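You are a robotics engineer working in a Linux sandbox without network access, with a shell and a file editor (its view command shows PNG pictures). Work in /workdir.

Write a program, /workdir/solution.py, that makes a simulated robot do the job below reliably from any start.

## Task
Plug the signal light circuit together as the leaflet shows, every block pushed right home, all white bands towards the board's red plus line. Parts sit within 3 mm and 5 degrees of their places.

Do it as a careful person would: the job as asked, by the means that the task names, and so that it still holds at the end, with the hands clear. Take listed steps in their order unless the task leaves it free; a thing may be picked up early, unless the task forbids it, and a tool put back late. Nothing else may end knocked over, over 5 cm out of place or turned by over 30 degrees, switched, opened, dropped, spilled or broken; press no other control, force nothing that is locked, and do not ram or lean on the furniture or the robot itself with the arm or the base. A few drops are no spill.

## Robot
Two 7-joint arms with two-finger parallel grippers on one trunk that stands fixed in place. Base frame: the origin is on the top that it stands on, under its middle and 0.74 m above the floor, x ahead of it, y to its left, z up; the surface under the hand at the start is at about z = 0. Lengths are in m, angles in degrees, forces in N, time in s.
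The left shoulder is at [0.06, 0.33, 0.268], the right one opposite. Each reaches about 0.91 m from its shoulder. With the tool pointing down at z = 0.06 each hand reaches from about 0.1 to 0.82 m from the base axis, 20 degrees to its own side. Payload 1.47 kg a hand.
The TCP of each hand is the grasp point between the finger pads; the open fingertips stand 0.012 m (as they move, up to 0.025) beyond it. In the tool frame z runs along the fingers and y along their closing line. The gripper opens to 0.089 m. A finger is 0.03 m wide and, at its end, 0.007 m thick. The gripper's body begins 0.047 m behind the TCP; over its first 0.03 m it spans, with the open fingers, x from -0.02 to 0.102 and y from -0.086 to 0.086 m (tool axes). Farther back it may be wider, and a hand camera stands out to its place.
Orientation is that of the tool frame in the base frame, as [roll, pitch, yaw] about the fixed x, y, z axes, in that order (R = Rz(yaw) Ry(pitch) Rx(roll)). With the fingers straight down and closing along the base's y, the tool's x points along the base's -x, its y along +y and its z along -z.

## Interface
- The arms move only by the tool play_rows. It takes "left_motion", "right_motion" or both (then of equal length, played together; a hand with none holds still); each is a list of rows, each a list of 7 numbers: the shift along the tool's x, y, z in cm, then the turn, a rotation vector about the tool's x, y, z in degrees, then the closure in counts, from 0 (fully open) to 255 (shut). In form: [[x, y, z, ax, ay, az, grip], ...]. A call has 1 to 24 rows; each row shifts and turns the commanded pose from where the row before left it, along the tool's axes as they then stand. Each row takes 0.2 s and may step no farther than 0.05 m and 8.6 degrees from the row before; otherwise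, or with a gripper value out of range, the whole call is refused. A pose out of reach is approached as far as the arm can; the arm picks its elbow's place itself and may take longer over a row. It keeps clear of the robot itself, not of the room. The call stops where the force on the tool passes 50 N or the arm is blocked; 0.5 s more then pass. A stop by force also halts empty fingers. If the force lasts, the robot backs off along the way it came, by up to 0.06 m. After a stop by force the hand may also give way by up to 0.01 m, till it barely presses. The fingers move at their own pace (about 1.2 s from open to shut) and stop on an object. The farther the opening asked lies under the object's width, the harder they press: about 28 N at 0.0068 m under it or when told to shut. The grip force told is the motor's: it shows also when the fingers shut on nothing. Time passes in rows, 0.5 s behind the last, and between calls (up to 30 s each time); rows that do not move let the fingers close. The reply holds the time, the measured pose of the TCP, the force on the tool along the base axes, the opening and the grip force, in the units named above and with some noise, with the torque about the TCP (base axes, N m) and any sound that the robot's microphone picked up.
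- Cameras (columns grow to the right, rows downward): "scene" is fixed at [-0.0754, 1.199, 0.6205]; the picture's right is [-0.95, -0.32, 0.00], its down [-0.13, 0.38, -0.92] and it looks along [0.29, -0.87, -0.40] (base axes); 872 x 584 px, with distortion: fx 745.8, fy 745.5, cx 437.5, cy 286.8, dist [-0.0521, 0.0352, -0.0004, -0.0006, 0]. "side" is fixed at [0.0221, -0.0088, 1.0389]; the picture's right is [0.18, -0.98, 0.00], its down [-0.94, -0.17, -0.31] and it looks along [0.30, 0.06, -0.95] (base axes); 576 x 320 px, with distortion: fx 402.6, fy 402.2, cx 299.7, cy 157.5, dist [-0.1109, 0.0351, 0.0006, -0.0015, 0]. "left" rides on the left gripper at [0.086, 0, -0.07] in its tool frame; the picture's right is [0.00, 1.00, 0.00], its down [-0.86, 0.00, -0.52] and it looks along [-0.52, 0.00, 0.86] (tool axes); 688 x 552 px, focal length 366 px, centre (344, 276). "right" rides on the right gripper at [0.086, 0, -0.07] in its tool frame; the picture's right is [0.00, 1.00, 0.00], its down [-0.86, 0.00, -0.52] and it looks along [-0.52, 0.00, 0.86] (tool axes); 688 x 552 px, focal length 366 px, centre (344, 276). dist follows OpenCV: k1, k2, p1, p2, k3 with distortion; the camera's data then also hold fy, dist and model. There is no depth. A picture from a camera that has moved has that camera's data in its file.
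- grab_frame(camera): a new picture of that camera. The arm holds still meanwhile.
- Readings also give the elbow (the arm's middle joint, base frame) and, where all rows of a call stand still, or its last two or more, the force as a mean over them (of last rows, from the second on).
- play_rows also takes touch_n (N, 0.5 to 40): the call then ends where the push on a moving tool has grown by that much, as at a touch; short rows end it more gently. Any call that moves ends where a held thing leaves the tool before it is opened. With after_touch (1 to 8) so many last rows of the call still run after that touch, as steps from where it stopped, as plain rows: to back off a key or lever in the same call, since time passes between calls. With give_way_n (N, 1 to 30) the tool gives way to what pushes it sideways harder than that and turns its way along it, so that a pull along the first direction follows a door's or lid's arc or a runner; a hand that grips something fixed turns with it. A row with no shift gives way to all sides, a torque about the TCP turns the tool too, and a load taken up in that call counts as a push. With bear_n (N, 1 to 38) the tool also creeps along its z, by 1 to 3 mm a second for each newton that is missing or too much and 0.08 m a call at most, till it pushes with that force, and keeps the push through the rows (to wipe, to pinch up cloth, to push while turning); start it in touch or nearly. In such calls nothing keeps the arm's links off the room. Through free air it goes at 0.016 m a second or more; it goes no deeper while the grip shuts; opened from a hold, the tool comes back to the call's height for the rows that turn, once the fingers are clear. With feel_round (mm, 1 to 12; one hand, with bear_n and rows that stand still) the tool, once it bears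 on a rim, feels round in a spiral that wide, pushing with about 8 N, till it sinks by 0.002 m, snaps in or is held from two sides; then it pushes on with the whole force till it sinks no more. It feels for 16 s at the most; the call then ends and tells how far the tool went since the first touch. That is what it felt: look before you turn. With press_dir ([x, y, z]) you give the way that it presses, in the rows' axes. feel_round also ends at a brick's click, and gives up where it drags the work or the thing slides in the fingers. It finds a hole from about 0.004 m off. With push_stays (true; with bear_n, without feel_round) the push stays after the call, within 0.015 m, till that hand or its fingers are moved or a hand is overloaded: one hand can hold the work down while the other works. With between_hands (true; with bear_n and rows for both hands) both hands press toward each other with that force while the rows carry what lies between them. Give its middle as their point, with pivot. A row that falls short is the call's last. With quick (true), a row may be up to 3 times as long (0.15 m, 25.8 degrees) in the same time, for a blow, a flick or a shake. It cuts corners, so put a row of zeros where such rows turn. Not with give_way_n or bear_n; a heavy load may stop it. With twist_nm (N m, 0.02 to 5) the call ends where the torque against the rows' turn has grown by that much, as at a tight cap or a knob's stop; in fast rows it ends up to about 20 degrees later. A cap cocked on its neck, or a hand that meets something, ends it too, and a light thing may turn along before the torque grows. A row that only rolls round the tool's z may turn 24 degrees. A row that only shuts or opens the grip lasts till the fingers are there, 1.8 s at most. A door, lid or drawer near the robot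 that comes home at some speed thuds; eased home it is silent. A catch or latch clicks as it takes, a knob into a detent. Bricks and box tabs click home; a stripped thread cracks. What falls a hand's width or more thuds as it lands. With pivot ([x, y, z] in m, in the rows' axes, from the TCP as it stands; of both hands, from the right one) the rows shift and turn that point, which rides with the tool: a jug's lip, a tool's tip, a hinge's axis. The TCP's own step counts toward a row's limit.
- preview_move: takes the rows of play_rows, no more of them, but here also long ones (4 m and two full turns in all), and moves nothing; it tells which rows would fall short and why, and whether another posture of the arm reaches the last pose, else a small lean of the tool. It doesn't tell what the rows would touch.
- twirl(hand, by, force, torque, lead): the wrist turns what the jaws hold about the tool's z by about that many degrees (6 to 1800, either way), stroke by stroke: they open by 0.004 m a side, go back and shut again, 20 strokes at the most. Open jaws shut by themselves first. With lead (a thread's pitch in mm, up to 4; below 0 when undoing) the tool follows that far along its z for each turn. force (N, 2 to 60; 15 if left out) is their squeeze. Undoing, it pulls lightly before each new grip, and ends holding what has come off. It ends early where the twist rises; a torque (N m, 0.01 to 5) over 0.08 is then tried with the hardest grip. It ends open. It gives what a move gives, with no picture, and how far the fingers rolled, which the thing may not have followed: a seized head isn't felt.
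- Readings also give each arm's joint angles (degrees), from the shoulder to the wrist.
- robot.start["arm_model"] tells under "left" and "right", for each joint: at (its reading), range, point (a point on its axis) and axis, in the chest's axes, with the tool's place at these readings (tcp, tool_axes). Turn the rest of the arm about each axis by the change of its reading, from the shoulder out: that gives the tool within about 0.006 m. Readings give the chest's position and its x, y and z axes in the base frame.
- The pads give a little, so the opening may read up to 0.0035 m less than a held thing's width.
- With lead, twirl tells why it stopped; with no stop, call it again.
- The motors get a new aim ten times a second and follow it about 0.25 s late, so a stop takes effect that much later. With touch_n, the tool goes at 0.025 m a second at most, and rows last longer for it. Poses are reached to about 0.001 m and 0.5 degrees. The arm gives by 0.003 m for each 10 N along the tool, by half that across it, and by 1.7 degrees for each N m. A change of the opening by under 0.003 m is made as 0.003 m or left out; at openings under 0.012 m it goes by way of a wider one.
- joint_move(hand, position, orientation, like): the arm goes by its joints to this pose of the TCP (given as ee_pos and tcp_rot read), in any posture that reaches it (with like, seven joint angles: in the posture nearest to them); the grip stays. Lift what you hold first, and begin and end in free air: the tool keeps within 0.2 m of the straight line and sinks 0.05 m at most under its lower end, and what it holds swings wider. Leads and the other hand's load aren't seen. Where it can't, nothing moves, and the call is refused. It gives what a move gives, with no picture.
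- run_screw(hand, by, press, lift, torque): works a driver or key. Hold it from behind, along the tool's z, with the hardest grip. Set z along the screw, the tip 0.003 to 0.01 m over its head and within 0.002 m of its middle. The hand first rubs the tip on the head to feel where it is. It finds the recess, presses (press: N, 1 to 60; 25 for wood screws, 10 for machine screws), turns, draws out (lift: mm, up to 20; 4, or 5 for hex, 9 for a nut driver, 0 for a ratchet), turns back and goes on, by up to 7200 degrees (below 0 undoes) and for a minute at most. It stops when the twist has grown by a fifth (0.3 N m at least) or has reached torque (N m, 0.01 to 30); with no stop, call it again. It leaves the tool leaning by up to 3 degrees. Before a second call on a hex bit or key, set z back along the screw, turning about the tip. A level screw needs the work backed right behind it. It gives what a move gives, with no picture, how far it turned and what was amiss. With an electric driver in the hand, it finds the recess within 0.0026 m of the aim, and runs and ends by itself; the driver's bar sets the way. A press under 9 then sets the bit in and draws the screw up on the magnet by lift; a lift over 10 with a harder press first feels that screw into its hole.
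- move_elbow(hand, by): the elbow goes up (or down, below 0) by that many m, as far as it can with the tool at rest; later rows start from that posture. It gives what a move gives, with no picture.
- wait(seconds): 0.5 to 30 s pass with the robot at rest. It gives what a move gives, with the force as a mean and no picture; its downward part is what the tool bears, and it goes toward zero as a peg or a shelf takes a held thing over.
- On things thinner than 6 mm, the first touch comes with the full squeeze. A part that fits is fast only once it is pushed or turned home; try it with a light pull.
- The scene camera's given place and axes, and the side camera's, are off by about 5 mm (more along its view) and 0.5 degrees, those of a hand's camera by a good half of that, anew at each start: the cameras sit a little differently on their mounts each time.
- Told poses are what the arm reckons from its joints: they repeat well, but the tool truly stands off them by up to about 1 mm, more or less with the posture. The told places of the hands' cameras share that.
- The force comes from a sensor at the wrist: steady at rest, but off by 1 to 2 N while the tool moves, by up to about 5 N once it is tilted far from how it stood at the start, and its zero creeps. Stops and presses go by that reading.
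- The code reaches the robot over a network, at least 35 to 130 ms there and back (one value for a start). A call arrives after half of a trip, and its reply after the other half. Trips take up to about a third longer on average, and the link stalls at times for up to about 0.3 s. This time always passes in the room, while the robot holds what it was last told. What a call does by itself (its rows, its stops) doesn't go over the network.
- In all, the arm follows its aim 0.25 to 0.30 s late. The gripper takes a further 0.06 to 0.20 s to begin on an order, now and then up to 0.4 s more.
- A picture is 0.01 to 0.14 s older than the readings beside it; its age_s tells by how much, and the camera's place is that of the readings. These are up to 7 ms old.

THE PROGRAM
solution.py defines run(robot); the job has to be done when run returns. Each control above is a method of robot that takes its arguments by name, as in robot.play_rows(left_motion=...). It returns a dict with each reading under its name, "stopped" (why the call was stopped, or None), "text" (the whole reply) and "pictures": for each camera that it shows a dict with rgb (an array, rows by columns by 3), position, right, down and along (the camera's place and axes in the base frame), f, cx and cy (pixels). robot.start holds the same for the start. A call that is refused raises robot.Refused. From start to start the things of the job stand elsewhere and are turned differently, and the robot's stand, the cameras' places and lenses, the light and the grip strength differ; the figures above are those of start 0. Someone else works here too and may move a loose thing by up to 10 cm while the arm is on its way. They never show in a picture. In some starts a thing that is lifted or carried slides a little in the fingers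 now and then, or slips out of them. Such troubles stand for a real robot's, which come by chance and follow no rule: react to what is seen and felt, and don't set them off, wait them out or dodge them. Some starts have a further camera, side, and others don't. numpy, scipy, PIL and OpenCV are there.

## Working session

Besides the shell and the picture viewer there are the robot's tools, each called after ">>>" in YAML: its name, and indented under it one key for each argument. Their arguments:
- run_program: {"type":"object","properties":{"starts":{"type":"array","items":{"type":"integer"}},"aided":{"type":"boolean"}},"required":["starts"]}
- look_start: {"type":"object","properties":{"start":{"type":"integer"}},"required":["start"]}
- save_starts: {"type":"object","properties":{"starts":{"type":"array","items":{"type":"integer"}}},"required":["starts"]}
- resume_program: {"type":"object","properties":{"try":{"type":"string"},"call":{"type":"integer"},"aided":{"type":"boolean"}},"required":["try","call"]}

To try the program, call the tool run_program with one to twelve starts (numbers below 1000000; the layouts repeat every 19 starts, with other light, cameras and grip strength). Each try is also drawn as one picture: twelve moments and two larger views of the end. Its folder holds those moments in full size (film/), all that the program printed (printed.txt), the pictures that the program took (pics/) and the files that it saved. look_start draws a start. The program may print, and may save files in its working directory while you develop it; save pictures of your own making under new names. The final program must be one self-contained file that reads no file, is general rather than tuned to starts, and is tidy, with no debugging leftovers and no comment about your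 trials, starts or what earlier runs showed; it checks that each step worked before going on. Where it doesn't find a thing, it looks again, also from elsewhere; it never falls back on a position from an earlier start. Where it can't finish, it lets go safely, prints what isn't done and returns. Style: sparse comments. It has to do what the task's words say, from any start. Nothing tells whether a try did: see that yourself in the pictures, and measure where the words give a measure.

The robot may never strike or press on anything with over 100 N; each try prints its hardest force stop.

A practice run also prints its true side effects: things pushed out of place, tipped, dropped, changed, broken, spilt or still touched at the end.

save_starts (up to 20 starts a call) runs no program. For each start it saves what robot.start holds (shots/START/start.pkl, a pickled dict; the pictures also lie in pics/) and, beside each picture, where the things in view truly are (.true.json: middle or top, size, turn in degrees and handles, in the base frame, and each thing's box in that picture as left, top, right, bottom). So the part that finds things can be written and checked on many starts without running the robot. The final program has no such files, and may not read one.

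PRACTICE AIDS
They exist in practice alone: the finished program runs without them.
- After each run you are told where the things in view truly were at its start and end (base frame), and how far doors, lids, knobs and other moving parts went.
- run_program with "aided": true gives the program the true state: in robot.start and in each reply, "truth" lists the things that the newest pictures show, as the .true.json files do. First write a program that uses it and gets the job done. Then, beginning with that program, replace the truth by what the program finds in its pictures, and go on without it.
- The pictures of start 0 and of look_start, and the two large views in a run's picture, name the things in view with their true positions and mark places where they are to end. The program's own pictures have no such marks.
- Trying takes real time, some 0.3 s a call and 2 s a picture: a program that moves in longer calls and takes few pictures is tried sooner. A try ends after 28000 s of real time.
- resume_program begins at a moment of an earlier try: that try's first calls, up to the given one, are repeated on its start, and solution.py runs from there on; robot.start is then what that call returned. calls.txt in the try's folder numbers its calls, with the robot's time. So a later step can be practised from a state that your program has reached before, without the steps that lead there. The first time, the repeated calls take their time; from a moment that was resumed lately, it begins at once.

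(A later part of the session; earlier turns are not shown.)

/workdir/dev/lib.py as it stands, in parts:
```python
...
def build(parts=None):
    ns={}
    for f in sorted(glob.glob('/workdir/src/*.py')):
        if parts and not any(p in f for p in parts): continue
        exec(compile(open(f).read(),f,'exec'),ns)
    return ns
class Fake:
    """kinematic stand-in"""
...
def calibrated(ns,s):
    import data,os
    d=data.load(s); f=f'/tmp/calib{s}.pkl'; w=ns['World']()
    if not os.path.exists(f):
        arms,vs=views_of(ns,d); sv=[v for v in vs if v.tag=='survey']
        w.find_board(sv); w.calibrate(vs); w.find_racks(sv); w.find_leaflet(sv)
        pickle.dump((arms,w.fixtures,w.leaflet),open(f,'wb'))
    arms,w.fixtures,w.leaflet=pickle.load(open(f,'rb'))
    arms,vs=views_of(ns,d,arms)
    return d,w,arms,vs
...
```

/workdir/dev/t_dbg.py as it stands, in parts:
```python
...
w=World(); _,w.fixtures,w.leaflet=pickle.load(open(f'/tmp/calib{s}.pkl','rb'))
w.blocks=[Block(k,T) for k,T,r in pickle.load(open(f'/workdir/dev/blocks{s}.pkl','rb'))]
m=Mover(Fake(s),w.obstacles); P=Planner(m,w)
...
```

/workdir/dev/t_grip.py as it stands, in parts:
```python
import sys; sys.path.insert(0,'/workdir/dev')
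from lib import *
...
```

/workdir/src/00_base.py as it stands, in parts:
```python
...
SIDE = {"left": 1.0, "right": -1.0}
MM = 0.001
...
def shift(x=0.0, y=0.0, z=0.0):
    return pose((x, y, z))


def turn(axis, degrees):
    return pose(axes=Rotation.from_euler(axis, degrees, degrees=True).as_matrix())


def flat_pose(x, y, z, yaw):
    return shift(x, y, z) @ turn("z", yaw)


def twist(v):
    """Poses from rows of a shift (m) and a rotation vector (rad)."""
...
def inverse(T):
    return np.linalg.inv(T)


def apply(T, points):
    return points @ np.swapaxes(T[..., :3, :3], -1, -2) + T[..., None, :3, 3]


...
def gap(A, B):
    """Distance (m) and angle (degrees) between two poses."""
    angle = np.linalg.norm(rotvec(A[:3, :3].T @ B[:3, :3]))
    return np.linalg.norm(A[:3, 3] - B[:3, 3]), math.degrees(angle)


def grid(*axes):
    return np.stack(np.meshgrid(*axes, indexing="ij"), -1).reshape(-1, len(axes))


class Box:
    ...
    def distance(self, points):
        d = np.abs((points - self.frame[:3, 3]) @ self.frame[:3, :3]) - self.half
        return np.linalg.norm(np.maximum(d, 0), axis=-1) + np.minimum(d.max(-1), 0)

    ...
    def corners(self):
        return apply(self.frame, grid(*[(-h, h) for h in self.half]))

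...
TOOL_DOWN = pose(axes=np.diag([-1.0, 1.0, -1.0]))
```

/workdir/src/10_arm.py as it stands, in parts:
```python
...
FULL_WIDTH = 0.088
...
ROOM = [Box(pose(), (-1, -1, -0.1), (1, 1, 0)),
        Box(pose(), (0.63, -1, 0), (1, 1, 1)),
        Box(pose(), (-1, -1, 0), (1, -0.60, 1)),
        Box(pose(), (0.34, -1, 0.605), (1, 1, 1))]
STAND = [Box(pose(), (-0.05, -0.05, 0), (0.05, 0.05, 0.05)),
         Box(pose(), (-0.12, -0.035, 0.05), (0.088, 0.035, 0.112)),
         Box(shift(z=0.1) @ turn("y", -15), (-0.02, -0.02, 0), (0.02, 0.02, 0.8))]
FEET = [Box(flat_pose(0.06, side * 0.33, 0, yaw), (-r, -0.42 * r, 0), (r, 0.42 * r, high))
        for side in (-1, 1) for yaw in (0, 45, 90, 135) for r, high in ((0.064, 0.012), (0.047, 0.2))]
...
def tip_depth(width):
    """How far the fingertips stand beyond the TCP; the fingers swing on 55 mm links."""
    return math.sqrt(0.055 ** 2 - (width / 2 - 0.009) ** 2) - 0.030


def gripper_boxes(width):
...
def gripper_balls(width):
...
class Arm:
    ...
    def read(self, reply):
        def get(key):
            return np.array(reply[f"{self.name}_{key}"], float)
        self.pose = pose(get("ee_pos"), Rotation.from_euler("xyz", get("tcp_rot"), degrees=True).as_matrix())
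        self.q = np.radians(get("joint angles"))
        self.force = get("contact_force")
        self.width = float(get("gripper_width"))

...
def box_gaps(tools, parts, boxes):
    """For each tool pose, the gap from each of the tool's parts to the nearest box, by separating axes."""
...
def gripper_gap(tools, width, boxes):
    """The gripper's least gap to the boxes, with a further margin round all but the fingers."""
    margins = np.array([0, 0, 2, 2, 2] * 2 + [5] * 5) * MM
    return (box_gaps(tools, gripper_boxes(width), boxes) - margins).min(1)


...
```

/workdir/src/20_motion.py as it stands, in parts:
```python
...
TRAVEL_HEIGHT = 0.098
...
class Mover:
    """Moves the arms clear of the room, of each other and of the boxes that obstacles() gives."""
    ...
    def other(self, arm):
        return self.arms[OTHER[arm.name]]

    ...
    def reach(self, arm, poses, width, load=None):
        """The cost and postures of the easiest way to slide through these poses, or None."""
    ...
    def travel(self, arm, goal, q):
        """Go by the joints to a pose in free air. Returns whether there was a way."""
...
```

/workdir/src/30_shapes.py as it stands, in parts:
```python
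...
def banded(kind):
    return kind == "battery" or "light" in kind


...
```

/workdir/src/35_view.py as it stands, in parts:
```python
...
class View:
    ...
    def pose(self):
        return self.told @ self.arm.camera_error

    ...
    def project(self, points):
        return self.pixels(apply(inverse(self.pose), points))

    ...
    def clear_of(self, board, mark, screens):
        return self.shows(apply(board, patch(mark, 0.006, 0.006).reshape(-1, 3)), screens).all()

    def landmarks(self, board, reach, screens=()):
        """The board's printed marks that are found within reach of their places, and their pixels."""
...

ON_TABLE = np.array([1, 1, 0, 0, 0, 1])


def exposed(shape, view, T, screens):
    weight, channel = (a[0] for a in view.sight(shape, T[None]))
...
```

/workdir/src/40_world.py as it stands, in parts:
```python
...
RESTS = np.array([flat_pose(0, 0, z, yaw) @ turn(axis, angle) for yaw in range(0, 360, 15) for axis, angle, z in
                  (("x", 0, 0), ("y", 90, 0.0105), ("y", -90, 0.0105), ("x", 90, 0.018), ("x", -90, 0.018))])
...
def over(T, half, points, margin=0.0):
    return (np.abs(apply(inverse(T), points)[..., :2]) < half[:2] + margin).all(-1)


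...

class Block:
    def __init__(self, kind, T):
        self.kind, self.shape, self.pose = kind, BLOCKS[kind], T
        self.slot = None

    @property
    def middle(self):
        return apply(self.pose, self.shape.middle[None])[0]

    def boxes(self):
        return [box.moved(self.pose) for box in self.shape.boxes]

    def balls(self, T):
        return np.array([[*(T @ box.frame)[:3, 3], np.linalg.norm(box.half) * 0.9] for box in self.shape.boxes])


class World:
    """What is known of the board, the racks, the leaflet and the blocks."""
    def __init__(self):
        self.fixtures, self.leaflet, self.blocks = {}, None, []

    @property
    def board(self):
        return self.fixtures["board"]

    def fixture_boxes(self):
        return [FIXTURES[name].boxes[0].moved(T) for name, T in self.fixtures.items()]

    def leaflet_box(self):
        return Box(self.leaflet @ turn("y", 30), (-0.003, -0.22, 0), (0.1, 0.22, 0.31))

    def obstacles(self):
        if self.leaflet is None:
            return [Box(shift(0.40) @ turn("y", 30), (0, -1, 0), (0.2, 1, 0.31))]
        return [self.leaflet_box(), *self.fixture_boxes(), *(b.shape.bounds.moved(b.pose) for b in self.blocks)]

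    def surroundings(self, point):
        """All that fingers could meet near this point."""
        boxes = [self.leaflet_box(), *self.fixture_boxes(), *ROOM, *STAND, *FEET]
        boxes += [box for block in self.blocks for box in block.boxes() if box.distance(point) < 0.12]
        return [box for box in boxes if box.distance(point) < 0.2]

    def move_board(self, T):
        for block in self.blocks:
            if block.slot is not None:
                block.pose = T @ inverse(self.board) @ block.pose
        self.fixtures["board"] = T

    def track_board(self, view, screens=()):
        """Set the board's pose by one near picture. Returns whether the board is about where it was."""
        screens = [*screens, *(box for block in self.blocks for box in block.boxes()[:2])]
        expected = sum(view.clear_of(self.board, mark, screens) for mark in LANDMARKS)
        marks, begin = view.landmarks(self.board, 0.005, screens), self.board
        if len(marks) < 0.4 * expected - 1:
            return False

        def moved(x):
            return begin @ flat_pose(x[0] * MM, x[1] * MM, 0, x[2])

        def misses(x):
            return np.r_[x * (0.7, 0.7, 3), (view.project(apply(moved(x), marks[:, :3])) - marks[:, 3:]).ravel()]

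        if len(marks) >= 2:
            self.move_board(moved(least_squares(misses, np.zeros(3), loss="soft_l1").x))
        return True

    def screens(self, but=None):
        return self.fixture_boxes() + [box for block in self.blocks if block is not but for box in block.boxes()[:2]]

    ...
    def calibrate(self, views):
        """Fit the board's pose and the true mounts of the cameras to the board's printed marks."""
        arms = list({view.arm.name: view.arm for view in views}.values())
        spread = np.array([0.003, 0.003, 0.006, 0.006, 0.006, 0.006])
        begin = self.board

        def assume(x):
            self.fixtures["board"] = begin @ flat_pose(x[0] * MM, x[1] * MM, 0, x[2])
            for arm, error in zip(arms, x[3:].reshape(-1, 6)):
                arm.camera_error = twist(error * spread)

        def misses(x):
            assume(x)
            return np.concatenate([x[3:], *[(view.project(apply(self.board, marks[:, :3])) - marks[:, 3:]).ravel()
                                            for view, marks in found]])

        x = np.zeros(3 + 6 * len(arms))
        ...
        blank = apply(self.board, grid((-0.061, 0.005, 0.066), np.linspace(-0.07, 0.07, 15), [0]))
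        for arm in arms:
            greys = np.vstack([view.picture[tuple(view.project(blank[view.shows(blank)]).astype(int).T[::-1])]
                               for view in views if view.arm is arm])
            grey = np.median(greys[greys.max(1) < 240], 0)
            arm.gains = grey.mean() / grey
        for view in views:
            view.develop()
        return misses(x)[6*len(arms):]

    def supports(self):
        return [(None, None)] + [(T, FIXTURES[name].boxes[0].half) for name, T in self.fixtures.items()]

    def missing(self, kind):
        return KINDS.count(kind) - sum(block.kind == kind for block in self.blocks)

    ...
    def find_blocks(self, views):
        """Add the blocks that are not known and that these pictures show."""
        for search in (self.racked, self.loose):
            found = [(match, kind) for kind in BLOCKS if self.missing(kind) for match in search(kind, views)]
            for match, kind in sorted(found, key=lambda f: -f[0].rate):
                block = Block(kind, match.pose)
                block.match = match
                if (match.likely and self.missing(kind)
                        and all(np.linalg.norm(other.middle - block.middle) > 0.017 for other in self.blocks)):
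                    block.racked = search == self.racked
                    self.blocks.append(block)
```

View /tmp/m.png

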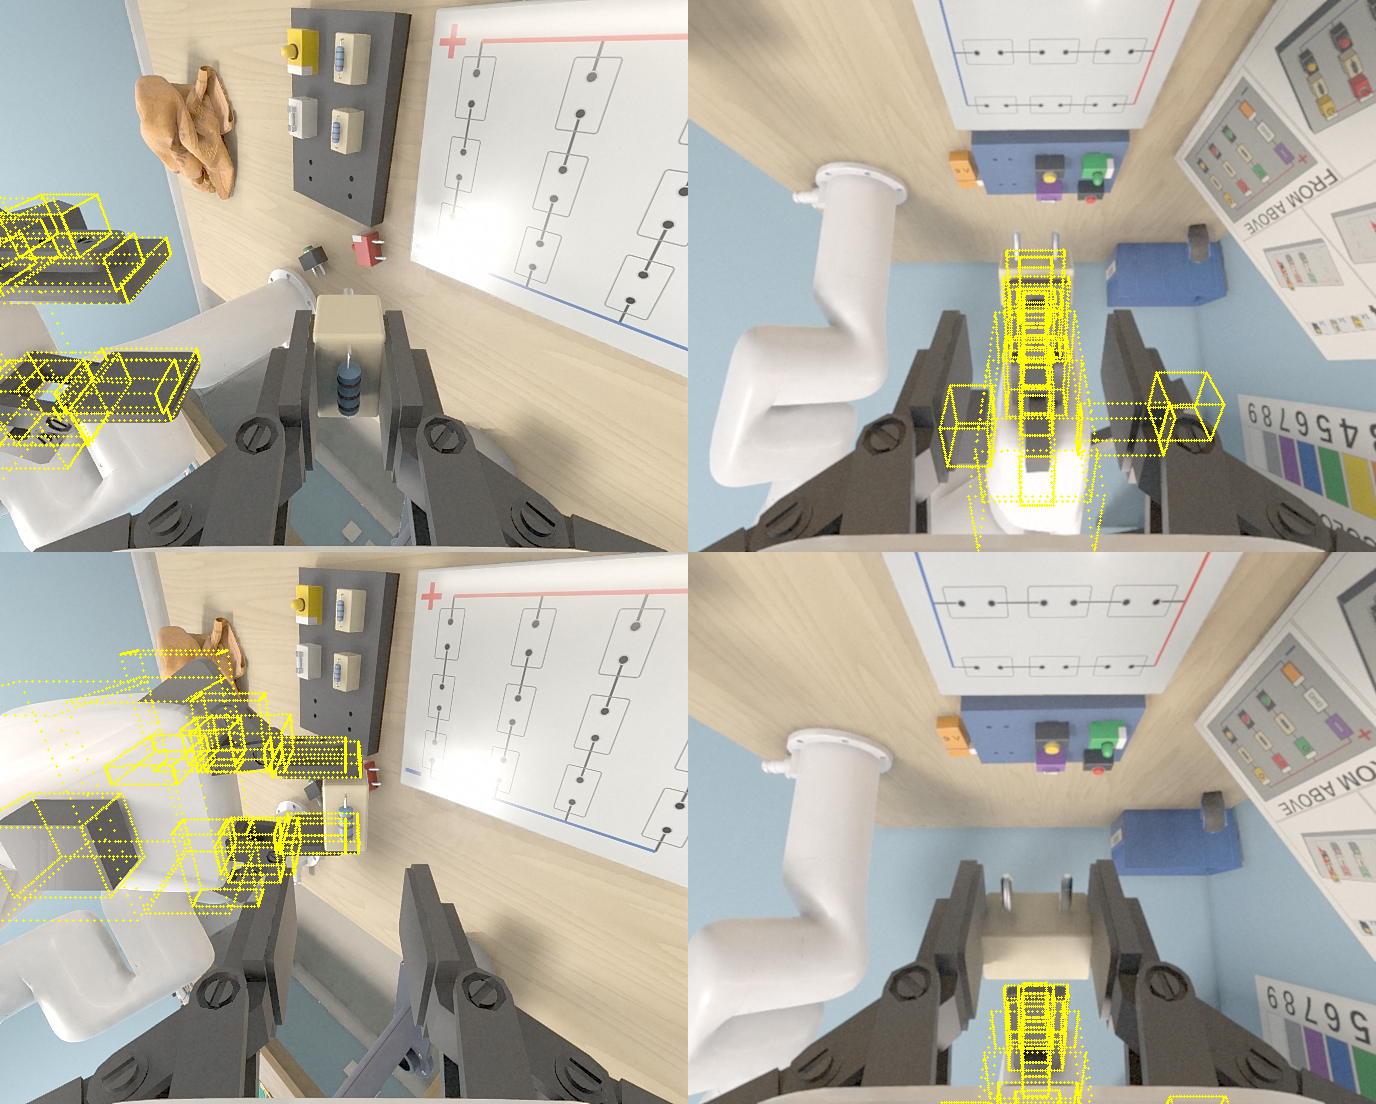

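```bash
cd /workdir && python3 - <<'EOF'
import re
def sub(f,a,b,cnt=1):
    s=open(f).read(); assert s.count(a)>=1,(f,a); open(f,'w').write(s.replace(a,b) if cnt==0 else s.replace(a,b,cnt))
sub('src/10_arm.py','Box(pose(), (-0.12, -0.035, 0.05), (0.088, 0.035, 0.112)),','Box(pose(), (-0.12, -0.028, 0.05), (0.076, 0.028, 0.109)),')
sub('src/35_view.py','''ON_TABLE = np.array([1, 1, 0, 0, 0, 1])


''','')
w='src/40_world.py'
sub(w,'''        self.slot = None

''','''        self.slot, self.home = None, False

''')
sub(w,'''        self.fixtures, self.leaflet, self.blocks = {}, None, []
''','''        self.fixtures, self.leaflet, self.blocks, self.held = {}, None, [], []
''')
sub(w,'''    def surroundings(self, point):
        """All that fingers could meet near this point."""
        boxes = [self.leaflet_box(), *self.fixture_boxes(), *ROOM, *STAND, *FEET]
        boxes += [box for block in self.blocks for box in block.boxes() if box.distance(point) < 0.12]
        return [box for box in boxes if box.distance(point) < 0.2]
''','''    def surroundings(self, point, but=None):
        """All that fingers could meet near this point."""
        near = [block for block in self.blocks if block is not but and np.linalg.norm(block.middle - point) < 0.16]
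        boxes = [box for box in (*self.fixture_boxes(), *ROOM, *STAND, *FEET) if box.distance(point) < 0.2]
        return [self.leaflet_box(), *boxes, *(box for block in near for box in block.boxes())]

    def walls(self, point, but):
        """The surroundings of a block's middle, without what it lies on."""
        return [box for box in self.surroundings(point, but) if box.corners()[:, 2].max() > point[2] - 0.007]
''')
s=open(w).read()
a=s.index('    def track_board'); b=s.index('    def screens')
s=s[:a]+'''    def track_board(self, views, screens=()):
        """Fit the board's pose to its printed marks. Returns whether the board is about where it was."""
        screens, begin = [*screens, *self.screens()], self.board
        expected = sum(view.clear_of(begin, mark, screens) for view in views for mark in LANDMARKS)
        found = [(view, view.landmarks(begin, 0.005, screens)) for view in views]

        def moved(x):
            return begin @ flat_pose(x[0] * MM, x[1] * MM, 0, x[2])

        def misses(x):
            return np.r_[x * (0.7, 0.7, 3), print_misses(found, moved(x))]

        x = least_squares(misses, np.zeros(3), loss="soft_l1").x
        if (np.abs(misses(x)[3:]) < 2).sum() / 2 < 0.4 * expected - 1:
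            return False
        self.move_board(moved(x))
        return True

'''+s[b:]
s=s.replace('''class Block:''','''def print_misses(found, board):
    return np.concatenate([(view.project(apply(board, marks[:, :3])) - marks[:, 3:]).ravel() for view, marks in found])


class Block:''')
s=s.replace('''            return np.concatenate([x[3:], *[(view.project(apply(self.board, marks[:, :3])) - marks[:, 3:]).ravel()
                                            for view, marks in found]])
''','''            return np.r_[x[3:], print_misses(found, self.board)]
''')
s=s.replace('''        """Fit the board's pose and the true mounts of the cameras to the board's printed marks."""''','''        """Fit the board's pose and the cameras' mounts to the printed marks. Returns whether they agree."""''')
s=s.replace('''            assume(x)
        blank =''','''            assume(x)
        near = [view.arm for view, marks in found if len(marks) >= 6 and view.told[2, 3] < 0.25]
        if min(near.count(arm) for arm in arms) < 2 or np.median(np.abs(print_misses(found, self.board))) > 0.6:
            assume(0 * x)
            return False
        blank =''')
s=s.replace('''        return misses(x)[6*len(arms):]
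''','''        return True
''')
s=s.replace('sum(block.kind == kind for block in self.blocks)','sum(block.kind == kind for block in self.blocks + self.held)')
s=s.replace('''                block.match = match
''','').replace('''                    block.racked = search == self.racked
''','')
open(w,'w').write(s)
EOF
cat > src/50_grips.py <<'EOF'


# ---------------------------------------------------------------- choosing how to take a block

# The tool's pose is in the block's frame. A block is held to "plug" it in, to "pass" it on or to "shift" it.
Grip = namedtuple("Grip", "cost use tool width opening")
Pick = namedtuple("Pick", "cost arm block grip way")
USE_COST = {"plug": 0.0, "pass": 1.5, "shift": 4.0}
AWKWARD = 3.8


def contact(shape, axis):
    """The width of a block along this axis, and the points of its middle plane behind which pads can bear."""
    body = shape.boxes[0]
    if axis == 2:
        level = shape.bounds.frame[2, 3]
        return 2 * shape.bounds.half[2], np.array([(x, y, level) for x in (-0.002, 0.002) for y in (-0.0115, 0.0115)])
    spans = [[0] if a == axis else np.linspace(-h, h, 9) * 0.9 for a, h in enumerate(body.half)]
    return 2 * body.half[axis], grid(*spans) + shape.middle


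def face_grip(flip):
    """The plain grip from above, on the two broad faces."""
    return Grip(0.0, "plug", shift(z=0.004 + tip_depth(0.021)) @ turn("z", 90 + flip) @ TOOL_DOWN, 0.021, 0.033)


def end_grip(T):
    """The plain grip from above on the two ends of a lying block, with the camera over the pins."""
    side = np.sign(T[2, 0])
    axes = np.array([(0, 0, -1), (0, -side, 0), (-side, 0, 0)]).T
    return Grip(0.0, "pass", pose((side * 0.017, 0, 0.008), axes), 0.036, 0.048)


def leaves_room(tools):
    """Which grips on a block's ends leave room for the other hand's face grip."""
    taker = face_grip(0)
    return gripper_gap(tools, 0.036, [box.moved(taker.tool) for box in gripper_boxes(taker.opening)]) > 0.0015


def grips(block, boxes):
    """For each way in which the open fingers get round the block, the best grip."""
    up, found = block.pose[2, :3], []
    for axis, angle, flip in itertools.product(range(3), range(0, 360, 15), (1, -1)):
        across = flip * np.eye(3)[axis]
        along = np.roll([0, math.cos(math.radians(angle)), math.sin(math.radians(angle))], axis)
        lean = math.degrees(math.acos(np.clip(-along @ up, -1, 1)))
        if lean > 50 or abs(up[axis]) > 0.6:
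            continue
        axes = np.array([np.cross(across, along), across, along]).T
        width, points = contact(block.shape, axis)
        ends = points.mean(0) + grid(np.arange(-15, 16, 3), [0], (13, 10, 7, 5, 2, -1, -4)) * MM @ axes.T
        tools = np.array([pose(end - along * tip_depth(width), axes) for end in ends])
        on_pad = (points - ends[:, None]) @ axes
        share = ((np.abs(on_pad[..., 0]) < 0.0145) & (on_pad[..., 2] < -0.0005)).mean(1)
        cost = 1 - share + 0.3 * (lean / 30) ** 2 + 15 * np.abs(on_pad[..., 0].mean(1))
        use, usable = "shift", share > (0.99 if axis == 2 else 0.22)
        if axis < 2 and along[2] < -0.7:
            use, cost = "plug", cost + 3 * (1 + along[2]) + 1.2 * axis
            usable &= ends[:, 2] - 0.015 * abs(axes[2, 0]) > 0.0035
        elif axis == 1 and axes[2, 0] < -0.8 and along[2] > -0.3:
            use = "pass"
            usable &= leaves_room(tools)
        tools, options = tools[usable], []
        for margin, extra in ((0.006, 0), (0.004, 0.05), (0.0025, 0.5)) if len(tools) else ():
            opening = min(width + 2 * margin, FULL_WIDTH)
            room = np.minimum(*(gripper_gap(block.pose @ tools, w, boxes) for w in (opening, width + 0.005)))
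            total = np.where(room > 0.0014, cost[usable] + extra + 300 * np.maximum(0, 0.0024 - room), np.inf)
            options.append(Grip(total.min() + USE_COST[use], use, tools[total.argmin()], width, opening))
        found += sorted((grip for grip in options if np.isfinite(grip.cost)), key=lambda grip: grip.cost)[:1]
    return found


def presses(block):
    """Poses of the shut fingertips on the back of a lying block, the flat ones first."""
    back, heading = block.middle + (0, 0, 0.0105), math.degrees(math.atan2(*block.pose[1::-1, 1]))
    for lean, along, flip in itertools.product((0, 15, -15, 25, -25), (0, 0.005, -0.005), (0, 180)):
        yield (flat_pose(*back, heading + flip) @ shift(along) @ turn("y", lean)
               @ shift(-0.015 * np.sign(lean), 0, tip_depth(0)) @ TOOL_DOWN)


def raised(tool, load=None):
    """The pose straight above, at which the fingers and what they hold can travel."""
    balls = gripper_balls(0.03) if load is None else np.vstack([gripper_balls(0.03), load])
    return shift(z=max(0.02, TRAVEL_HEIGHT - (apply(tool, balls[:, :3])[:, 2] - balls[:, 3]).min())) @ tool


def cheapest(options):
    return min((option for option in options if option), key=lambda option: option[0], default=None)


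class Planner:
    def __init__(self, mover, world):
        self.mover, self.world = mover, world
        self.arms = list(mover.arms.values())
        self.tried = []

    def doubt(self, tool):
        """A pose of the tool that has been tried in vain counts as dearer."""
        return 1.5 * sum(gap(tool, T)[0] < 0.01 and gap(tool, T)[1] < 10 for T in self.tried)

    def way_in(self, arm, tool, opening):
        near = tool @ shift(z=-0.03)
        return self.mover.reach(arm, [raised(near), near, tool], opening)

    def way_down(self, arm, block, tool, width, places):
        """The cost and the way of putting the block at the easiest of these places, and that place."""
        load, options = block.balls(inverse(tool)), []
        for T in places:
            if gripper_gap((T @ tool)[None], width + 0.008, self.world.surroundings(T[:3, 3], block))[0] > 0.0005:
                way = self.mover.reach(arm, [raised(T @ tool, load), T @ tool], width, load)
                options.append(way and (way.cost + self.doubt(T @ tool), way, T))
        return cheapest(options)

    def seats(self, block, slot):
        return [self.world.board @ flat_pose(*slot, 0, flip) for flip in ((0,) if banded(block.kind) else (0, 180))]

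    def pick(self, blocks, slot, uses=tuple(USE_COST)):
        """The cheapest of all ways to take one of these blocks."""
        options = [(grip.cost + self.doubt(block.pose @ grip.tool), block, grip) for block in blocks
                   for grip in grips(block, self.world.surroundings(block.middle)) if grip.use in uses]
        best = None
        for (cost, block, grip), arm in itertools.product(sorted(options, key=lambda option: option[0]), self.arms):
            if best and cost > best.cost:
                break
            way = self.way_in(arm, block.pose @ grip.tool, grip.opening)
            if way and grip.use == "plug":
                then = self.way_down(arm, block, grip.tool, grip.width, self.seats(block, slot))
            elif way and grip.use == "shift":
                then = self.free_spot(arm, block, grip.tool, grip.width, block.pose)
            else:
                then = way and (0.0,)
            best = cheapest([best, then and Pick(cost + way.cost + then[0], arm, block, grip, way)])
        return best

    def passable(self, block, T):
        """Whether a block that lay at T could easily be taken by its ends."""
        grip = end_grip(T)
        walls = self.world.walls(T[:3, 3], block)
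        return (gripper_gap((T @ grip.tool)[None], grip.opening, walls)[0] > 0.007
                and any(way and way.cost < 1 for way in (self.way_in(arm, T @ grip.tool, grip.opening) for arm in self.arms)))

    def drag(self, block):
        """An arm and its way that slide a lying block, by the fingertips on its back, to where it is passable."""
        if abs(block.pose[2, 0]) < 0.97:
            return None
        middle = block.middle
        walls = self.world.walls(middle, block)
        steps = grid(*[np.arange(-8, 9) * 0.014] * 2, [0], [0], [0], np.radians((0, -20, 20, -40, 40)))
        steps = steps[np.argsort(np.linalg.norm(steps * (1, 1, 0, 0, 0, 0.05), axis=1))][1:]
        for top, half in self.world.supports()[1:]:
            if over(top, half, middle[None])[0]:
                steps = steps[over(top, half, middle + steps[:, :3], -0.012)]
        paths = pose(middle) @ twist((steps[:, None] * np.linspace(0, 1, 9)[:, None]).reshape(-1, 6)) @ pose(-middle)
        gaps = box_gaps(paths @ block.pose, block.shape.boxes, walls).min(1).reshape(-1, 9)
        paths = paths.reshape(-1, 9, 4, 4)[gaps.min(1) > min(gaps[0, 0] - 0.0005, 0.002)]
        tools = [tool for tool in presses(block) if gripper_gap(tool[None], 0, walls)[0] > 0.002]
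        for path in itertools.islice((path for path in paths if self.passable(block, path[-1] @ block.pose)), 8):
            for tool in sorted(tools, key=self.doubt):
                if (path[-1, 0, 0] > 0.99 or tool[2, 2] < -0.99) and gripper_gap(path @ tool, 0, walls).min() > 0.002:
                    ways = [(self.mover.reach(arm, [raised(tool), tool, path[-1] @ tool], 0), arm) for arm in self.arms]
                    best = cheapest(way and Pick(way.cost, arm, block, None, way) for way, arm in ways)
                    if best:
                        return best
        return None

    def free_spot(self, arm, block, tool, width, T):
        """Where to lay a block that is now at T. One held by its faces is stood on its pins, to tip over."""
        others = [*self.world.obstacles(block), *STAND, *FEET]
        upright = abs(tool[0, 1]) > 0.7
        rests = RESTS[(np.abs(RESTS[:, 2, 2 if upright else 0]) > 0.9) & ((RESTS @ tool)[:, 2, 2] < -0.6)]
        spots = grid(np.arange(0.15, 0.43, 0.02), np.arange(-0.36, 0.37, 0.02), [0.01])
        spots = spots[np.min([box.distance(spots) for box in others], 0) > 0.042]
        places = np.array([shift(x, y) @ rest for x, y, _ in spots for rest in rests]).reshape(-1, 4, 4)
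        if not len(places):
            return None
        fingers = np.vstack([box.corners() for box in gripper_boxes(width)[:6:5]])
        places[:, 2, 3] -= np.minimum(apply(places, block.shape.bounds.corners())[..., 2].min(1),
                                      apply(places @ tool, fingers)[..., 2].min(1) - 0.002)
        places = places[box_gaps(places, [block.shape.bounds], others)[:, 0] > 0.022]
        turned = np.linalg.norm(places[:, :3, :3] - T[:3, :3], axis=(1, 2))
        effort = 5 * np.linalg.norm(places[:, :3, 3] - T[:3, 3], axis=1) + 0.1 * turned + 3 * np.abs(places[:, 1, 3])
        for place in places[np.argsort(effort)][:90:3]:
            down = self.way_down(arm, block, tool, width, [place])
            if down and (upright or self.passable(block, place)):
                return down
        return None

    def meeting(self, giver, slot):
        """Where the hands meet in a V: cost, the giver's way, the taker's way and its grip."""
        taker, block, side = self.mover.other(giver), giver.block, SIDE[giver.name]
        tool, takes = inverse(giver.hold), [face_grip(flip) for flip in (0, 180)]
        later = [self.way_down(taker, block, grip.tool, grip.width, self.seats(block, slot)) for grip in takes]
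        best = None
        for x, z, tilt, yaw in ((0.32, 0.22, 45, 0), (0.30, 0.24, 30, 0), (0.28, 0.26, 45, 25), (0.28, 0.26, 45, -25)):
            T = flat_pose(x, 0, z, yaw) @ turn("x", side * tilt) @ turn("z", -90 * side * np.sign(tool[0, 2]))
            give = self.mover.reach(giver, [T @ tool, T @ tool @ shift(z=-0.07)], 0.046)
            for grip, then in zip(takes, later):
                poses = [T @ grip.tool @ shift(z=-back) for back in (block.shape.top + 0.03, 0.03, 0)]
                take = give and then and self.mover.reach(taker, poses, grip.opening)
                best = cheapest([best, take and (give.cost + take.cost + then[0] + self.doubt(T @ tool), give, take, grip)])
            if best and best[0] < 1.5:
                break
        return best
EOF
python3 - <<'EOF'
w='/workdir/src/40_world.py'
s=open(w).read()
s=s.replace('''    def obstacles(self):''','''    def obstacles(self, but=None):''').replace('''        return [self.leaflet_box(), *self.fixture_boxes(), *(b.shape.bounds.moved(b.pose) for b in self.blocks)]''','''        return [self.leaflet_box(), *self.fixture_boxes(),
                *(block.shape.bounds.moved(block.pose) for block in self.blocks if block is not but)]''')
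open(w,'w').write(s)
EOF
cat > dev/t_plan.py <<'EOF'
import sys,time; sys.path.insert(0,'/workdir/dev')
from lib import *
np.set_printoptions(linewidth=200,precision=3,suppress=True)
ns=build(); globals().update(ns)
for s in map(int,sys.argv[1:]):
    w=World(); _,w.fixtures,w.leaflet=pickle.load(open(f'/tmp/calib{s}.pkl','rb'))
    w.blocks=[Block(k,T) for k,T,r in pickle.load(open(f'/workdir/dev/blocks{s}.pkl','rb'))]
    m=Mover(Fake(s),w.obstacles); P=Planner(m,w); out=[]; t0=time.time()
    for kind,*slot in CIRCUIT:
      for k in range(3):
        bs=[b for b in w.blocks if b.kind==kind and b.slot is None]
        r=P.pick(bs,slot)
        if r is None or r.cost>AWKWARD:
            d=cheapest(P.drag(b) for b in bs)
            if d:
                M=d.way.poses[-1]@inverse(d.way.poses[-2]); T=M@d.block.pose; g=gap(T,d.block.pose); d.block.pose=T
                out.append(f'[drag{d.arm.name[0].upper()} {g[0]*1000:.0f}mm {g[1]:.0f}° lean{np.degrees(np.arccos(-d.way.poses[1][2,2])):.0f} c{d.cost:.1f} vs {r and round(r.cost,1)}]'); continue
        if r is None: out.append(f'!!NONE {kind} {bs[0].middle}'); b=bs[0]
        else:
            c,arm,b,g,way=r; lean=np.degrees(np.arccos(np.clip(-way.poses[-1][2,2],-1,1)))
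            txt=f"{g.use[:2]}{'xyz'[np.abs(g.tool[:3,1]).argmax()] if g.use!='pass' else ''}{arm.name[0].upper()}{c-USE_COST[g.use]:.1f}"+(f'/{lean:.0f}°' if lean>5 else '')
            txt=txt.replace('plx','')
            if g.use=='pass':
                w.blocks.remove(b); arm.block,arm.hold=b,inverse(g.tool); mt=P.meeting(arm,slot); arm.block=None; w.blocks.append(b)
                txt+=' NOMEET' if mt is None else f'+{mt[0]:.1f}'
            out.append(txt)
            if g.use=='shift': b.pose=P.free_spot(arm,b,g.tool,g.width,b.pose)[2]; continue
        b.slot=slot; b.pose=w.board@shift(*slot); break
    print(s,'%.0fs'%(time.time()-t0),' '.join(out),flush=True)
EOF
export OMP_NUM_THREADS=1; (python3 dev/t_plan.py 0 1 2 3 4 5 6 7 8 > /tmp/a.txt 2>&1 &  python3 dev/t_plan.py 9 10 11 12 13 14 15 16 17 18 > /tmp/b.txt 2>&1; wait); cat /tmp/a.txt /tmp/b.txt
```

```text
0 5s R0.5 L0.6 L0.9/15° paR1.3+0.8 L0.7 paR0.2+0.8 paL0.6+0.7 paL0.3+0.7 R0.5 [dragR 28mm 0° lean0 c0.2 vs None] paR0.3+0.8 L0.7 L1.3
1 6s R0.6 L0.6 [dragR 28mm 20° lean0 c0.6 vs 5.5] paR0.7/15°+1.0 paR0.4+0.9 R0.6 R0.6 paL0.6+0.9 paL0.7+0.8 L0.6 R1.5/30° paL0.9/30°+1.2 paL0.8/15°+1.2
2 6s R0.6 R0.5 R0.7 R0.6 L0.6 R0.6 paL0.8+0.9 paL0.3+0.8 L0.5 L0.8 [dragR 28mm 0° lean15 c0.3 vs None] paR0.8/15°+1.0 L1.3
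3 5s R0.6 L0.5 paR1.1/15°+0.7 paR0.9+0.9 L0.5 R0.5 L0.6 paL0.6+0.8 L0.6 R0.6 L0.5 [dragL 28mm 0° lean0 c0.3 vs 4.5] paL0.8/15°+0.7
4 7s paL0.5+0.9 L0.5 shyL2.9/45° paR0.9+0.8 [dragR 28mm 0° lean0 c0.1 vs None] paR0.5+0.9 L0.6 [dragR 28mm 0° lean0 c0.2 vs None] paR0.4+0.8 L0.6 paL0.4+0.8 R0.5 L0.6 paL1.0+0.8 paL1.0/15°+0.7
5 7s [dragR 47mm 20° lean0 c0.1 vs None] paR0.3+1.0 L0.6 R0.9 paR0.9+0.9 L0.6 R0.6 L0.6 [dragL 14mm 0° lean0 c0.1 vs 4.1] paR0.6/15°+1.0 R0.5 [dragR 17mm 20° lean0 c0.1 vs 4.2] paR0.4+1.2 L0.8 paL0.7+1.1
6 6s R0.6 L0.5 R0.5 paR0.5+0.9 L0.5 [dragR 28mm 0° lean0 c0.4 vs None] paR0.4+0.8 L0.6 L0.7 L0.8 R0.7 L0.5 paL0.7/15°+1.0
7 7s R0.6 L0.5 R0.7 paR0.3+0.9 R0.5 R0.6 L0.6 !!NONE resistor [ 0.171 -0.318  0.011] L0.6 L0.8 R0.6 L1.5
8 8s [dragL 31mm 0° lean0 c0.3 vs 4.3] paR0.4+1.1 L0.5 R0.7 paR0.4+1.0 R0.5 R0.6 L0.7 [dragL 14mm 0° lean0 c0.2 vs 4.4] paL0.8/15°+0.7 paL0.4+0.8 R1.5/30° R0.7 [dragL 23mm 20° lean0 c0.4 vs 4.7] paL0.9+1.0
9 7s paR0.4+0.9 L0.5 R0.9 [dragR 28mm 0° lean0 c0.3 vs 4.5] paR0.9/15°+1.0 L0.6 paR0.3+0.8 paL0.5+0.8 L0.8 [dragL 98mm 0° lean0 c0.1 vs None] paR0.3+0.8 paR0.3+0.8 L0.7 L1.3
10 6s R0.5 L0.5 R0.8 R0.7 L0.6 R0.5 paL1.5/15°+0.7 paL0.5+0.8 R0.5 R0.6 L0.7 [dragL 14mm 0° lean0 c0.1 vs 4.1] paL0.4+0.8
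11 5s R0.5 L0.6 R0.9 R0.7 paL0.4+0.8 R0.5 paL0.3+0.8 [dragL 40mm 0° lean15 c0.3 vs None] paL0.4+0.8 R0.5 L0.6 L0.7 paL0.5+0.8
12 5s paR0.4+0.9 L0.6 R0.8 paR0.7+0.8 L0.7 R0.5 L0.7 paL0.3+0.7 R0.5 R0.6 L0.7 paL0.5+0.8
13 5s R0.5 L0.5 R0.7 paR0.9+0.9 L0.6 R0.5 L0.6 paL0.4+0.8 R0.5 L0.6 L0.7 paL0.5+0.8
14 6s L0.6 L0.5 R0.9 paR0.7/15°+1.1 L0.5 paR0.3+0.8 paL0.4+1.4 L0.6 R0.5 R0.6 L0.8 [dragL 28mm 0° lean0 c0.2 vs 4.2] paL0.6+0.8
15 6s paR1.2+1.0 L0.6 R0.9 paR0.7/15°+1.1 L0.7 R0.5 L0.6 L0.8 R0.5 R0.7 L0.8 L1.2
16 5s R0.6 L0.6 R0.7 paR0.4+0.8 L0.6 R0.6 L0.7 paL0.4+0.8 R0.5 R0.6 L0.7 paL0.5+0.9
17 5s R0.5 L0.5 R0.8 paR1.1/15°+0.7 L0.6 R0.5 paL0.8+0.8 paL0.4+0.8 R0.5 paL0.5+0.9 paL0.6/15°+1.0 paL0.6/15°+0.7
18 7s R0.5 R0.6 R1.2/15° R1.1/15° R0.7 paR0.3+0.9 R0.9 [dragL 24mm 20° lean0 c0.4 vs 5.0] paL0.7/15°+0.9 !!NONE yellow button [ 0.201 -0.088  0.011] L0.8 paL1.0/15°+0.6 L1.9/15°
```

```bash
cd /workdir && cat > dev/t_dbg2.py <<'EOF'
import sys,time; sys.path.insert(0,'/workdir/dev')
from lib import *
np.set_printoptions(linewidth=200,precision=3,suppress=True)
ns=build(); globals().update(ns)
for s,n in ((7,7),(18,8)):
  w=World(); _,w.fixtures,w.leaflet=pickle.load(open(f'/tmp/calib{s}.pkl','rb'))
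  w.blocks=[Block(k,T) for k,T,r in pickle.load(open(f'/workdir/dev/blocks{s}.pkl','rb'))]
  m=Mover(Fake(s),w.obstacles); P=Planner(m,w)
  for i,(kind,*slot) in enumerate(CIRCUIT):
    bs=[b for b in w.blocks if b.kind==kind and b.slot is None]; b=min(bs,key=lambda b:-b.middle[2])
    if i==n:
        block=b; middle=b.middle; print(s,kind,middle)
        walls = w.walls(middle, block)
        steps = grid(*[np.arange(-8, 9) * 0.014] * 2, [0], [0], [0], np.radians((0, -20, 20, -40, 40)))
        steps = steps[np.argsort(np.linalg.norm(steps * (1, 1, 0, 0, 0, 0.05), axis=1))][1:]
        paths = pose(middle) @ twist((steps[:, None] * np.linspace(0, 1, 9)[:, None]).reshape(-1, 6)) @ pose(-middle)
        gaps = box_gaps(paths @ block.pose, block.shape.boxes, walls).min(1).reshape(-1, 9)
        ok=gaps.min(1) > min(gaps[0, 0] - 0.0005, 0.002)
        print('gap0',gaps[0,0],ok.sum())
        for st,path in list(zip(steps[ok],paths.reshape(-1,9,4,4)[ok]))[:400:(1 if s==18 else 25)]:
            T=path[-1]@block.pose; g=end_grip(T)
            print(st[[0,1,5]],round(gripper_gap((T@g.tool)[None],g.opening,w.walls(T[:3,3],b))[0],4),[x and round(x.cost,1) for x in (P.way_in(a,T@g.tool,g.opening) for a in P.arms)])
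        for tool in presses(b):
            gg=gripper_gap(tool[None],0,walls)[0]
            if gg>0: print(tool[:3,2],tool[:3,0],round(gg,4),[x and round(x.cost,1) for x in (m.reach(a,[raised(tool),tool],0) for a in P.arms)])
        break
    b.slot=slot; b.pose=w.board@shift(*slot)
EOF
OMP_NUM_THREADS=1 python3 dev/t_dbg2.py
```

```text
7 resistor [ 0.171 -0.318  0.011]
gap0 0.004222806141278464 274
[ 0.    -0.014  0.   ] -0.0153 [None, None]
[-0.014  0.014  0.698] -0.0154 [None, None]
[-0.014 -0.042 -0.698] -0.0167 [None, None]
[-0.042  0.042  0.698] -0.0243 [None, None]
[-0.042  0.056  0.698] -0.0267 [None, None]
[-0.014 -0.084 -0.349] 0.0015 [None, None]
[-0.042 -0.084  0.349] -0.0108 [None, None]
[-0.028 -0.098  0.349] 0.009 [None, None]
[-0.042 -0.098  0.698] 0.0003 [None, None]
[-0.014 -0.112 -0.698] 0.0159 [None, None]
[-0.07   0.098 -0.698] -0.0279 [None, None]
[ 0.  0. -1.] [1.    0.018 0.   ] 0.0011 [None, None]
18 yellow button [ 0.201 -0.088  0.011]
gap0 0.0016595050921641742 50
[-0.014  0.     0.   ] -0.0146 [np.float64(0.2), np.float64(0.2)]
[0.014 0.    0.   ] -0.0146 [np.float64(0.2), np.float64(0.1)]
[0.    0.    0.349] -0.0127 [np.float64(0.1), np.float64(0.2)]
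[0.014 0.    0.349] -0.0127 [np.float64(0.2), np.float64(0.1)]
[-0.014  0.     0.349] -0.0127 [np.float64(0.1), np.float64(0.2)]
[0.028 0.    0.   ] -0.0146 [np.float64(0.2), np.float64(0.1)]
[-0.028  0.     0.   ] -0.0146 [np.float64(0.2), np.float64(0.2)]
[0.028 0.    0.349] -0.0127 [np.float64(0.2), np.float64(0.1)]
[-0.028  0.     0.349] -0.0127 [np.float64(0.1), np.float64(0.2)]
[0.    0.    0.698] -0.0132 [np.float64(0.1), np.float64(0.2)]
[0.014 0.    0.698] -0.0132 [np.float64(0.1), np.float64(0.1)]
[-0.014  0.     0.698] -0.0132 [np.float64(0.1), np.float64(0.2)]
[-0.042  0.     0.   ] -0.0146 [np.float64(0.2), np.float64(0.3)]
[0.042 0.    0.   ] -0.0146 [np.float64(0.2), np.float64(0.1)]
[-0.028  0.     0.698] -0.0133 [np.float64(0.1), np.float64(0.2)]
[0.028 0.    0.698] -0.0132 [np.float64(0.1), np.float64(0.1)]
[-0.042  0.     0.349] -0.0127 [np.float64(0.1), np.float64(0.3)]
[0.042 0.    0.349] -0.0127 [np.float64(0.2), np.float64(0.1)]
[-0.042  0.     0.698] -0.0133 [np.float64(0.1), np.float64(0.3)]
[0.042 0.    0.698] -0.0132 [np.float64(0.1), np.float64(0.1)]
[0.056 0.    0.   ] -0.0146 [np.float64(0.2), np.float64(0.1)]
[-0.056  0.     0.   ] -0.0146 [np.float64(0.2), np.float64(0.3)]
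[-0.056  0.     0.349] -0.0127 [np.float64(0.1), np.float64(0.3)]
[0.056 0.    0.349] -0.0127 [np.float64(0.2), np.float64(0.1)]
[-0.056  0.     0.698] -0.0111 [np.float64(0.1), np.float64(0.3)]
[0.056 0.    0.698] -0.0132 [np.float64(0.1), np.float64(0.1)]
[-0.07  0.    0.  ] -0.0127 [np.float64(0.2), np.float64(0.3)]
[0.07 0.   0.  ] -0.0146 [np.float64(0.2), np.float64(0.1)]
[0.07  0.    0.349] -0.0127 [np.float64(0.2), np.float64(0.1)]
[-0.07   0.     0.349] -0.0082 [np.float64(0.1), np.float64(0.3)]
[0.07  0.    0.698] -0.0132 [np.float64(0.2), np.float64(0.1)]
[-0.07   0.     0.698] -0.0067 [np.float64(0.1), np.float64(0.3)]
[-0.084  0.     0.   ] -0.0035 [np.float64(0.4), np.float64(0.6)]
[0.084 0.    0.   ] -0.0146 [np.float64(0.2), np.float64(0.0)]
[-0.084  0.     0.349] 0.0035 [np.float64(0.2), np.float64(0.4)]
[0.084 0.    0.349] -0.0127 [np.float64(0.2), np.float64(0.0)]
[0.084 0.    0.698] -0.0132 [np.float64(0.2), np.float64(0.0)]
[-0.084  0.     0.698] 0.0027 [np.float64(0.2), np.float64(0.4)]
[-0.098  0.     0.   ] 0.0035 [np.float64(0.7), np.float64(0.9)]
[0.098 0.    0.   ] -0.0146 [np.float64(0.2), np.float64(0.0)]
[0.098 0.    0.349] -0.0127 [np.float64(0.2), np.float64(0.0)]
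[-0.098  0.     0.349] -0.0 [np.float64(0.4), np.float64(0.7)]
[0.098 0.    0.698] -0.0132 [np.float64(0.2), np.float64(0.1)]
[-0.098  0.     0.698] -0.0103 [np.float64(0.4), np.float64(0.6)]
[-0.112  0.     0.   ] -0.0045 [np.float64(0.8), np.float64(1.0)]
[0.112 0.    0.   ] -0.0146 [np.float64(0.2), np.float64(0.0)]
[0.112 0.    0.349] -0.0127 [np.float64(0.2), np.float64(0.0)]
[-0.112  0.     0.349] -0.0003 [None, None]
[0.112 0.    0.698] -0.0132 [np.float64(0.2), np.float64(0.1)]
[-0.112  0.     0.698] -0.0131 [None, None]
[ 0.  0. -1.] [-0.333 -0.943  0.   ] 0.0053 [np.float64(0.1), np.float64(0.4)]
[ 0.  0. -1.] [0.333 0.943 0.   ] 0.0053 [np.float64(0.1), np.float64(0.2)]
[ 0.  0. -1.] [-0.333 -0.943  0.   ] 0.0012 [np.float64(0.1), np.float64(0.4)]
[ 0.  0. -1.] [0.333 0.943 0.   ] 0.0006 [np.float64(0.1), np.float64(0.2)]
[ 0.  0. -1.] [-0.333 -0.943  0.   ] 0.0006 [np.float64(0.1), np.float64(0.4)]
[ 0.  0. -1.] [0.333 0.943 0.   ] 0.0012 [np.float64(0.1), np.float64(0.1)]
```

```bash
cd /workdir && python3 - <<'EOF'
f='src/50_grips.py'
s=open(f).read()
a=s.index('def presses'); b=s.index('def raised')
s=s[:a]+'''def presses(block):
    """Poses of the shut fingertips on the back of a lying block, the flat ones first."""
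    back = flat_pose(*block.middle + (0, 0, 0.0105), math.degrees(math.atan2(*block.pose[1::-1, 1])))
    for lean, along, heading in itertools.product((0, 15, -15, 30, -30, 42, -42), (0, 0.005, -0.005), (0, 180, 90, 270)):
        yield (back @ shift(along) @ turn("z", heading) @ turn("y", lean)
               @ shift(-0.015 * np.sign(lean), 0, tip_depth(0)) @ TOOL_DOWN)


'''+s[b:]
a=s.index('    def passable'); b=s.index('    def free_spot')
s=s[:a]+'''    def passable(self, block, T):
        """Whether a block that lay at T could be taken by its ends."""
        grip = end_grip(T)
        return (gripper_gap((T @ grip.tool)[None], grip.opening, self.world.walls(T[:3, 3], block))[0] > 0.003
                and any(way and way.cost < 1 for way in (self.way_in(arm, T @ grip.tool, grip.opening) for arm in self.arms)))

    def slides(self, block, walls):
        """Free straight paths, as moves of the whole, that take a lying block to where it is passable; best first."""
        middle, grip = block.middle, end_grip(block.pose)
        steps = grid(*[np.arange(-8, 9) * 0.014] * 2, [0], [0], [0], np.radians((0, -20, 20, -40, 40)))
        for top, half in self.world.supports()[1:]:
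            if over(top, half, middle[None])[0]:
                steps = steps[over(top, half, middle + steps[:, :3], -0.012)]
        room = gripper_gap(pose(middle) @ twist(steps) @ pose(-middle) @ block.pose @ grip.tool, grip.opening, walls)
        effort = np.linalg.norm(steps * (1, 1, 0, 0, 0, 0.06), axis=1) + 6 * np.maximum(0, 0.010 - room)
        for k in np.argsort(effort):
            path = pose(middle) @ twist(np.linspace(0, steps[k], 12)) @ pose(-middle)
            if room[k] > 0.003 and steps[k].any():
                gaps = box_gaps(path @ block.pose, block.shape.boxes, walls).min(1)
                if gaps.min() > min(gaps[0] - 0.0005, 0.002) and self.passable(block, path[-1] @ block.pose):
                    yield path

    def drag(self, block):
        """An arm and its way that slide a lying block into the open by the fingertips on its back."""
        if abs(block.pose[2, 0]) < 0.97:
            return None
        walls = self.world.walls(block.middle, block)
        tools = [tool for tool in sorted(presses(block), key=self.doubt) if gripper_gap(tool[None], 0, walls)[0] > 0.002]
        options = ((arm, tool, self.mover.reach(arm, [raised(tool), tool], 0)) for tool in tools for arm in self.arms)
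        options = list(itertools.islice((option for option in options if option[2]), 12))
        for path in itertools.islice(self.slides(block, walls), 12):
            best = None
            for rank, (arm, tool, way) in enumerate(options):
                if (path[-1, 0, 0] > 0.99 or tool[2, 2] < -0.99) and gripper_gap(path @ tool, 0, walls).min() > 0.002:
                    way = self.mover.reach(arm, [*way.poses, path[-1] @ tool], 0)
                    best = cheapest([best, way and Pick(way.cost + 0.1 * rank, arm, block, None, way)])
            if best:
                return best
        return None

'''+s[b:]
open(f,'w').write(s)
EOF
export OMP_NUM_THREADS=1; (python3 dev/t_plan.py 0 1 2 4 5 6 7 > /tmp/a.txt 2>&1 &  python3 dev/t_plan.py 8 9 10 11 14 18 > /tmp/b.txt 2>&1; wait); cat /tmp/a.txt /tmp/b.txt | grep -o '^[0-9]* [0-9]*s\|\[drag[^]]*\] [^ ]*\|!![^]]*\]\|Error.*\|sh[^ ]*' | tr '\n' ' '
```

```text
0 5s [dragL 32mm 20° lean0 c0.3 vs None] paR0.4+0.8 1 6s [dragR 40mm 0° lean0 c0.5 vs 5.9] paR0.8/15°+1.0 2 7s [dragL 28mm 0° lean0 c1.0 vs None] paR0.8/15°+1.0 4 7s [dragL 40mm 0° lean30 c0.7 vs 7.0] paR1.3+0.8 [dragR 28mm 0° lean0 c0.1 vs None] paR0.5+0.9 [dragR 28mm 0° lean0 c0.3 vs None] paR0.4+0.8 5 8s [dragR 60mm 20° lean0 c0.2 vs None] paR0.3+1.0 [dragL 14mm 0° lean0 c0.1 vs 4.1] paR0.6/15°+1.0 [dragR 28mm 0° lean0 c0.2 vs 4.2] paL0.6+0.9 6 7s [dragR 28mm 0° lean0 c0.2 vs None] paR0.4+0.8 7 7s !!NONE resistor [ 0.171 -0.318  0.011] 8 8s [dragL 31mm 0° lean0 c0.3 vs 4.3] paR0.4+1.1 [dragL 14mm 0° lean0 c0.2 vs 4.4] paL0.8/15°+0.7 [dragL 23mm 20° lean0 c0.4 vs 4.7] paL0.9+1.0 9 7s [dragR 28mm 0° lean0 c0.3 vs 4.5] paR0.9/15°+1.0 [dragL 98mm 0° lean0 c0.1 vs None] paR0.3+0.8 10 6s [dragL 14mm 0° lean0 c0.1 vs 4.1] paL0.4+0.8 11 6s [dragL 35mm 20° lean0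 c0.3 vs None] paL0.4+0.8 14 7s [dragL 28mm 0° lean0 c0.2 vs 4.2] paL0.6+0.8 18 8s [dragL 35mm 20° lean0 c0.4 vs 5.2] paL0.8/15°+0.9 [dragL 85mm 20° lean0 c0.1 vs None] paL0.4+0.7 
```

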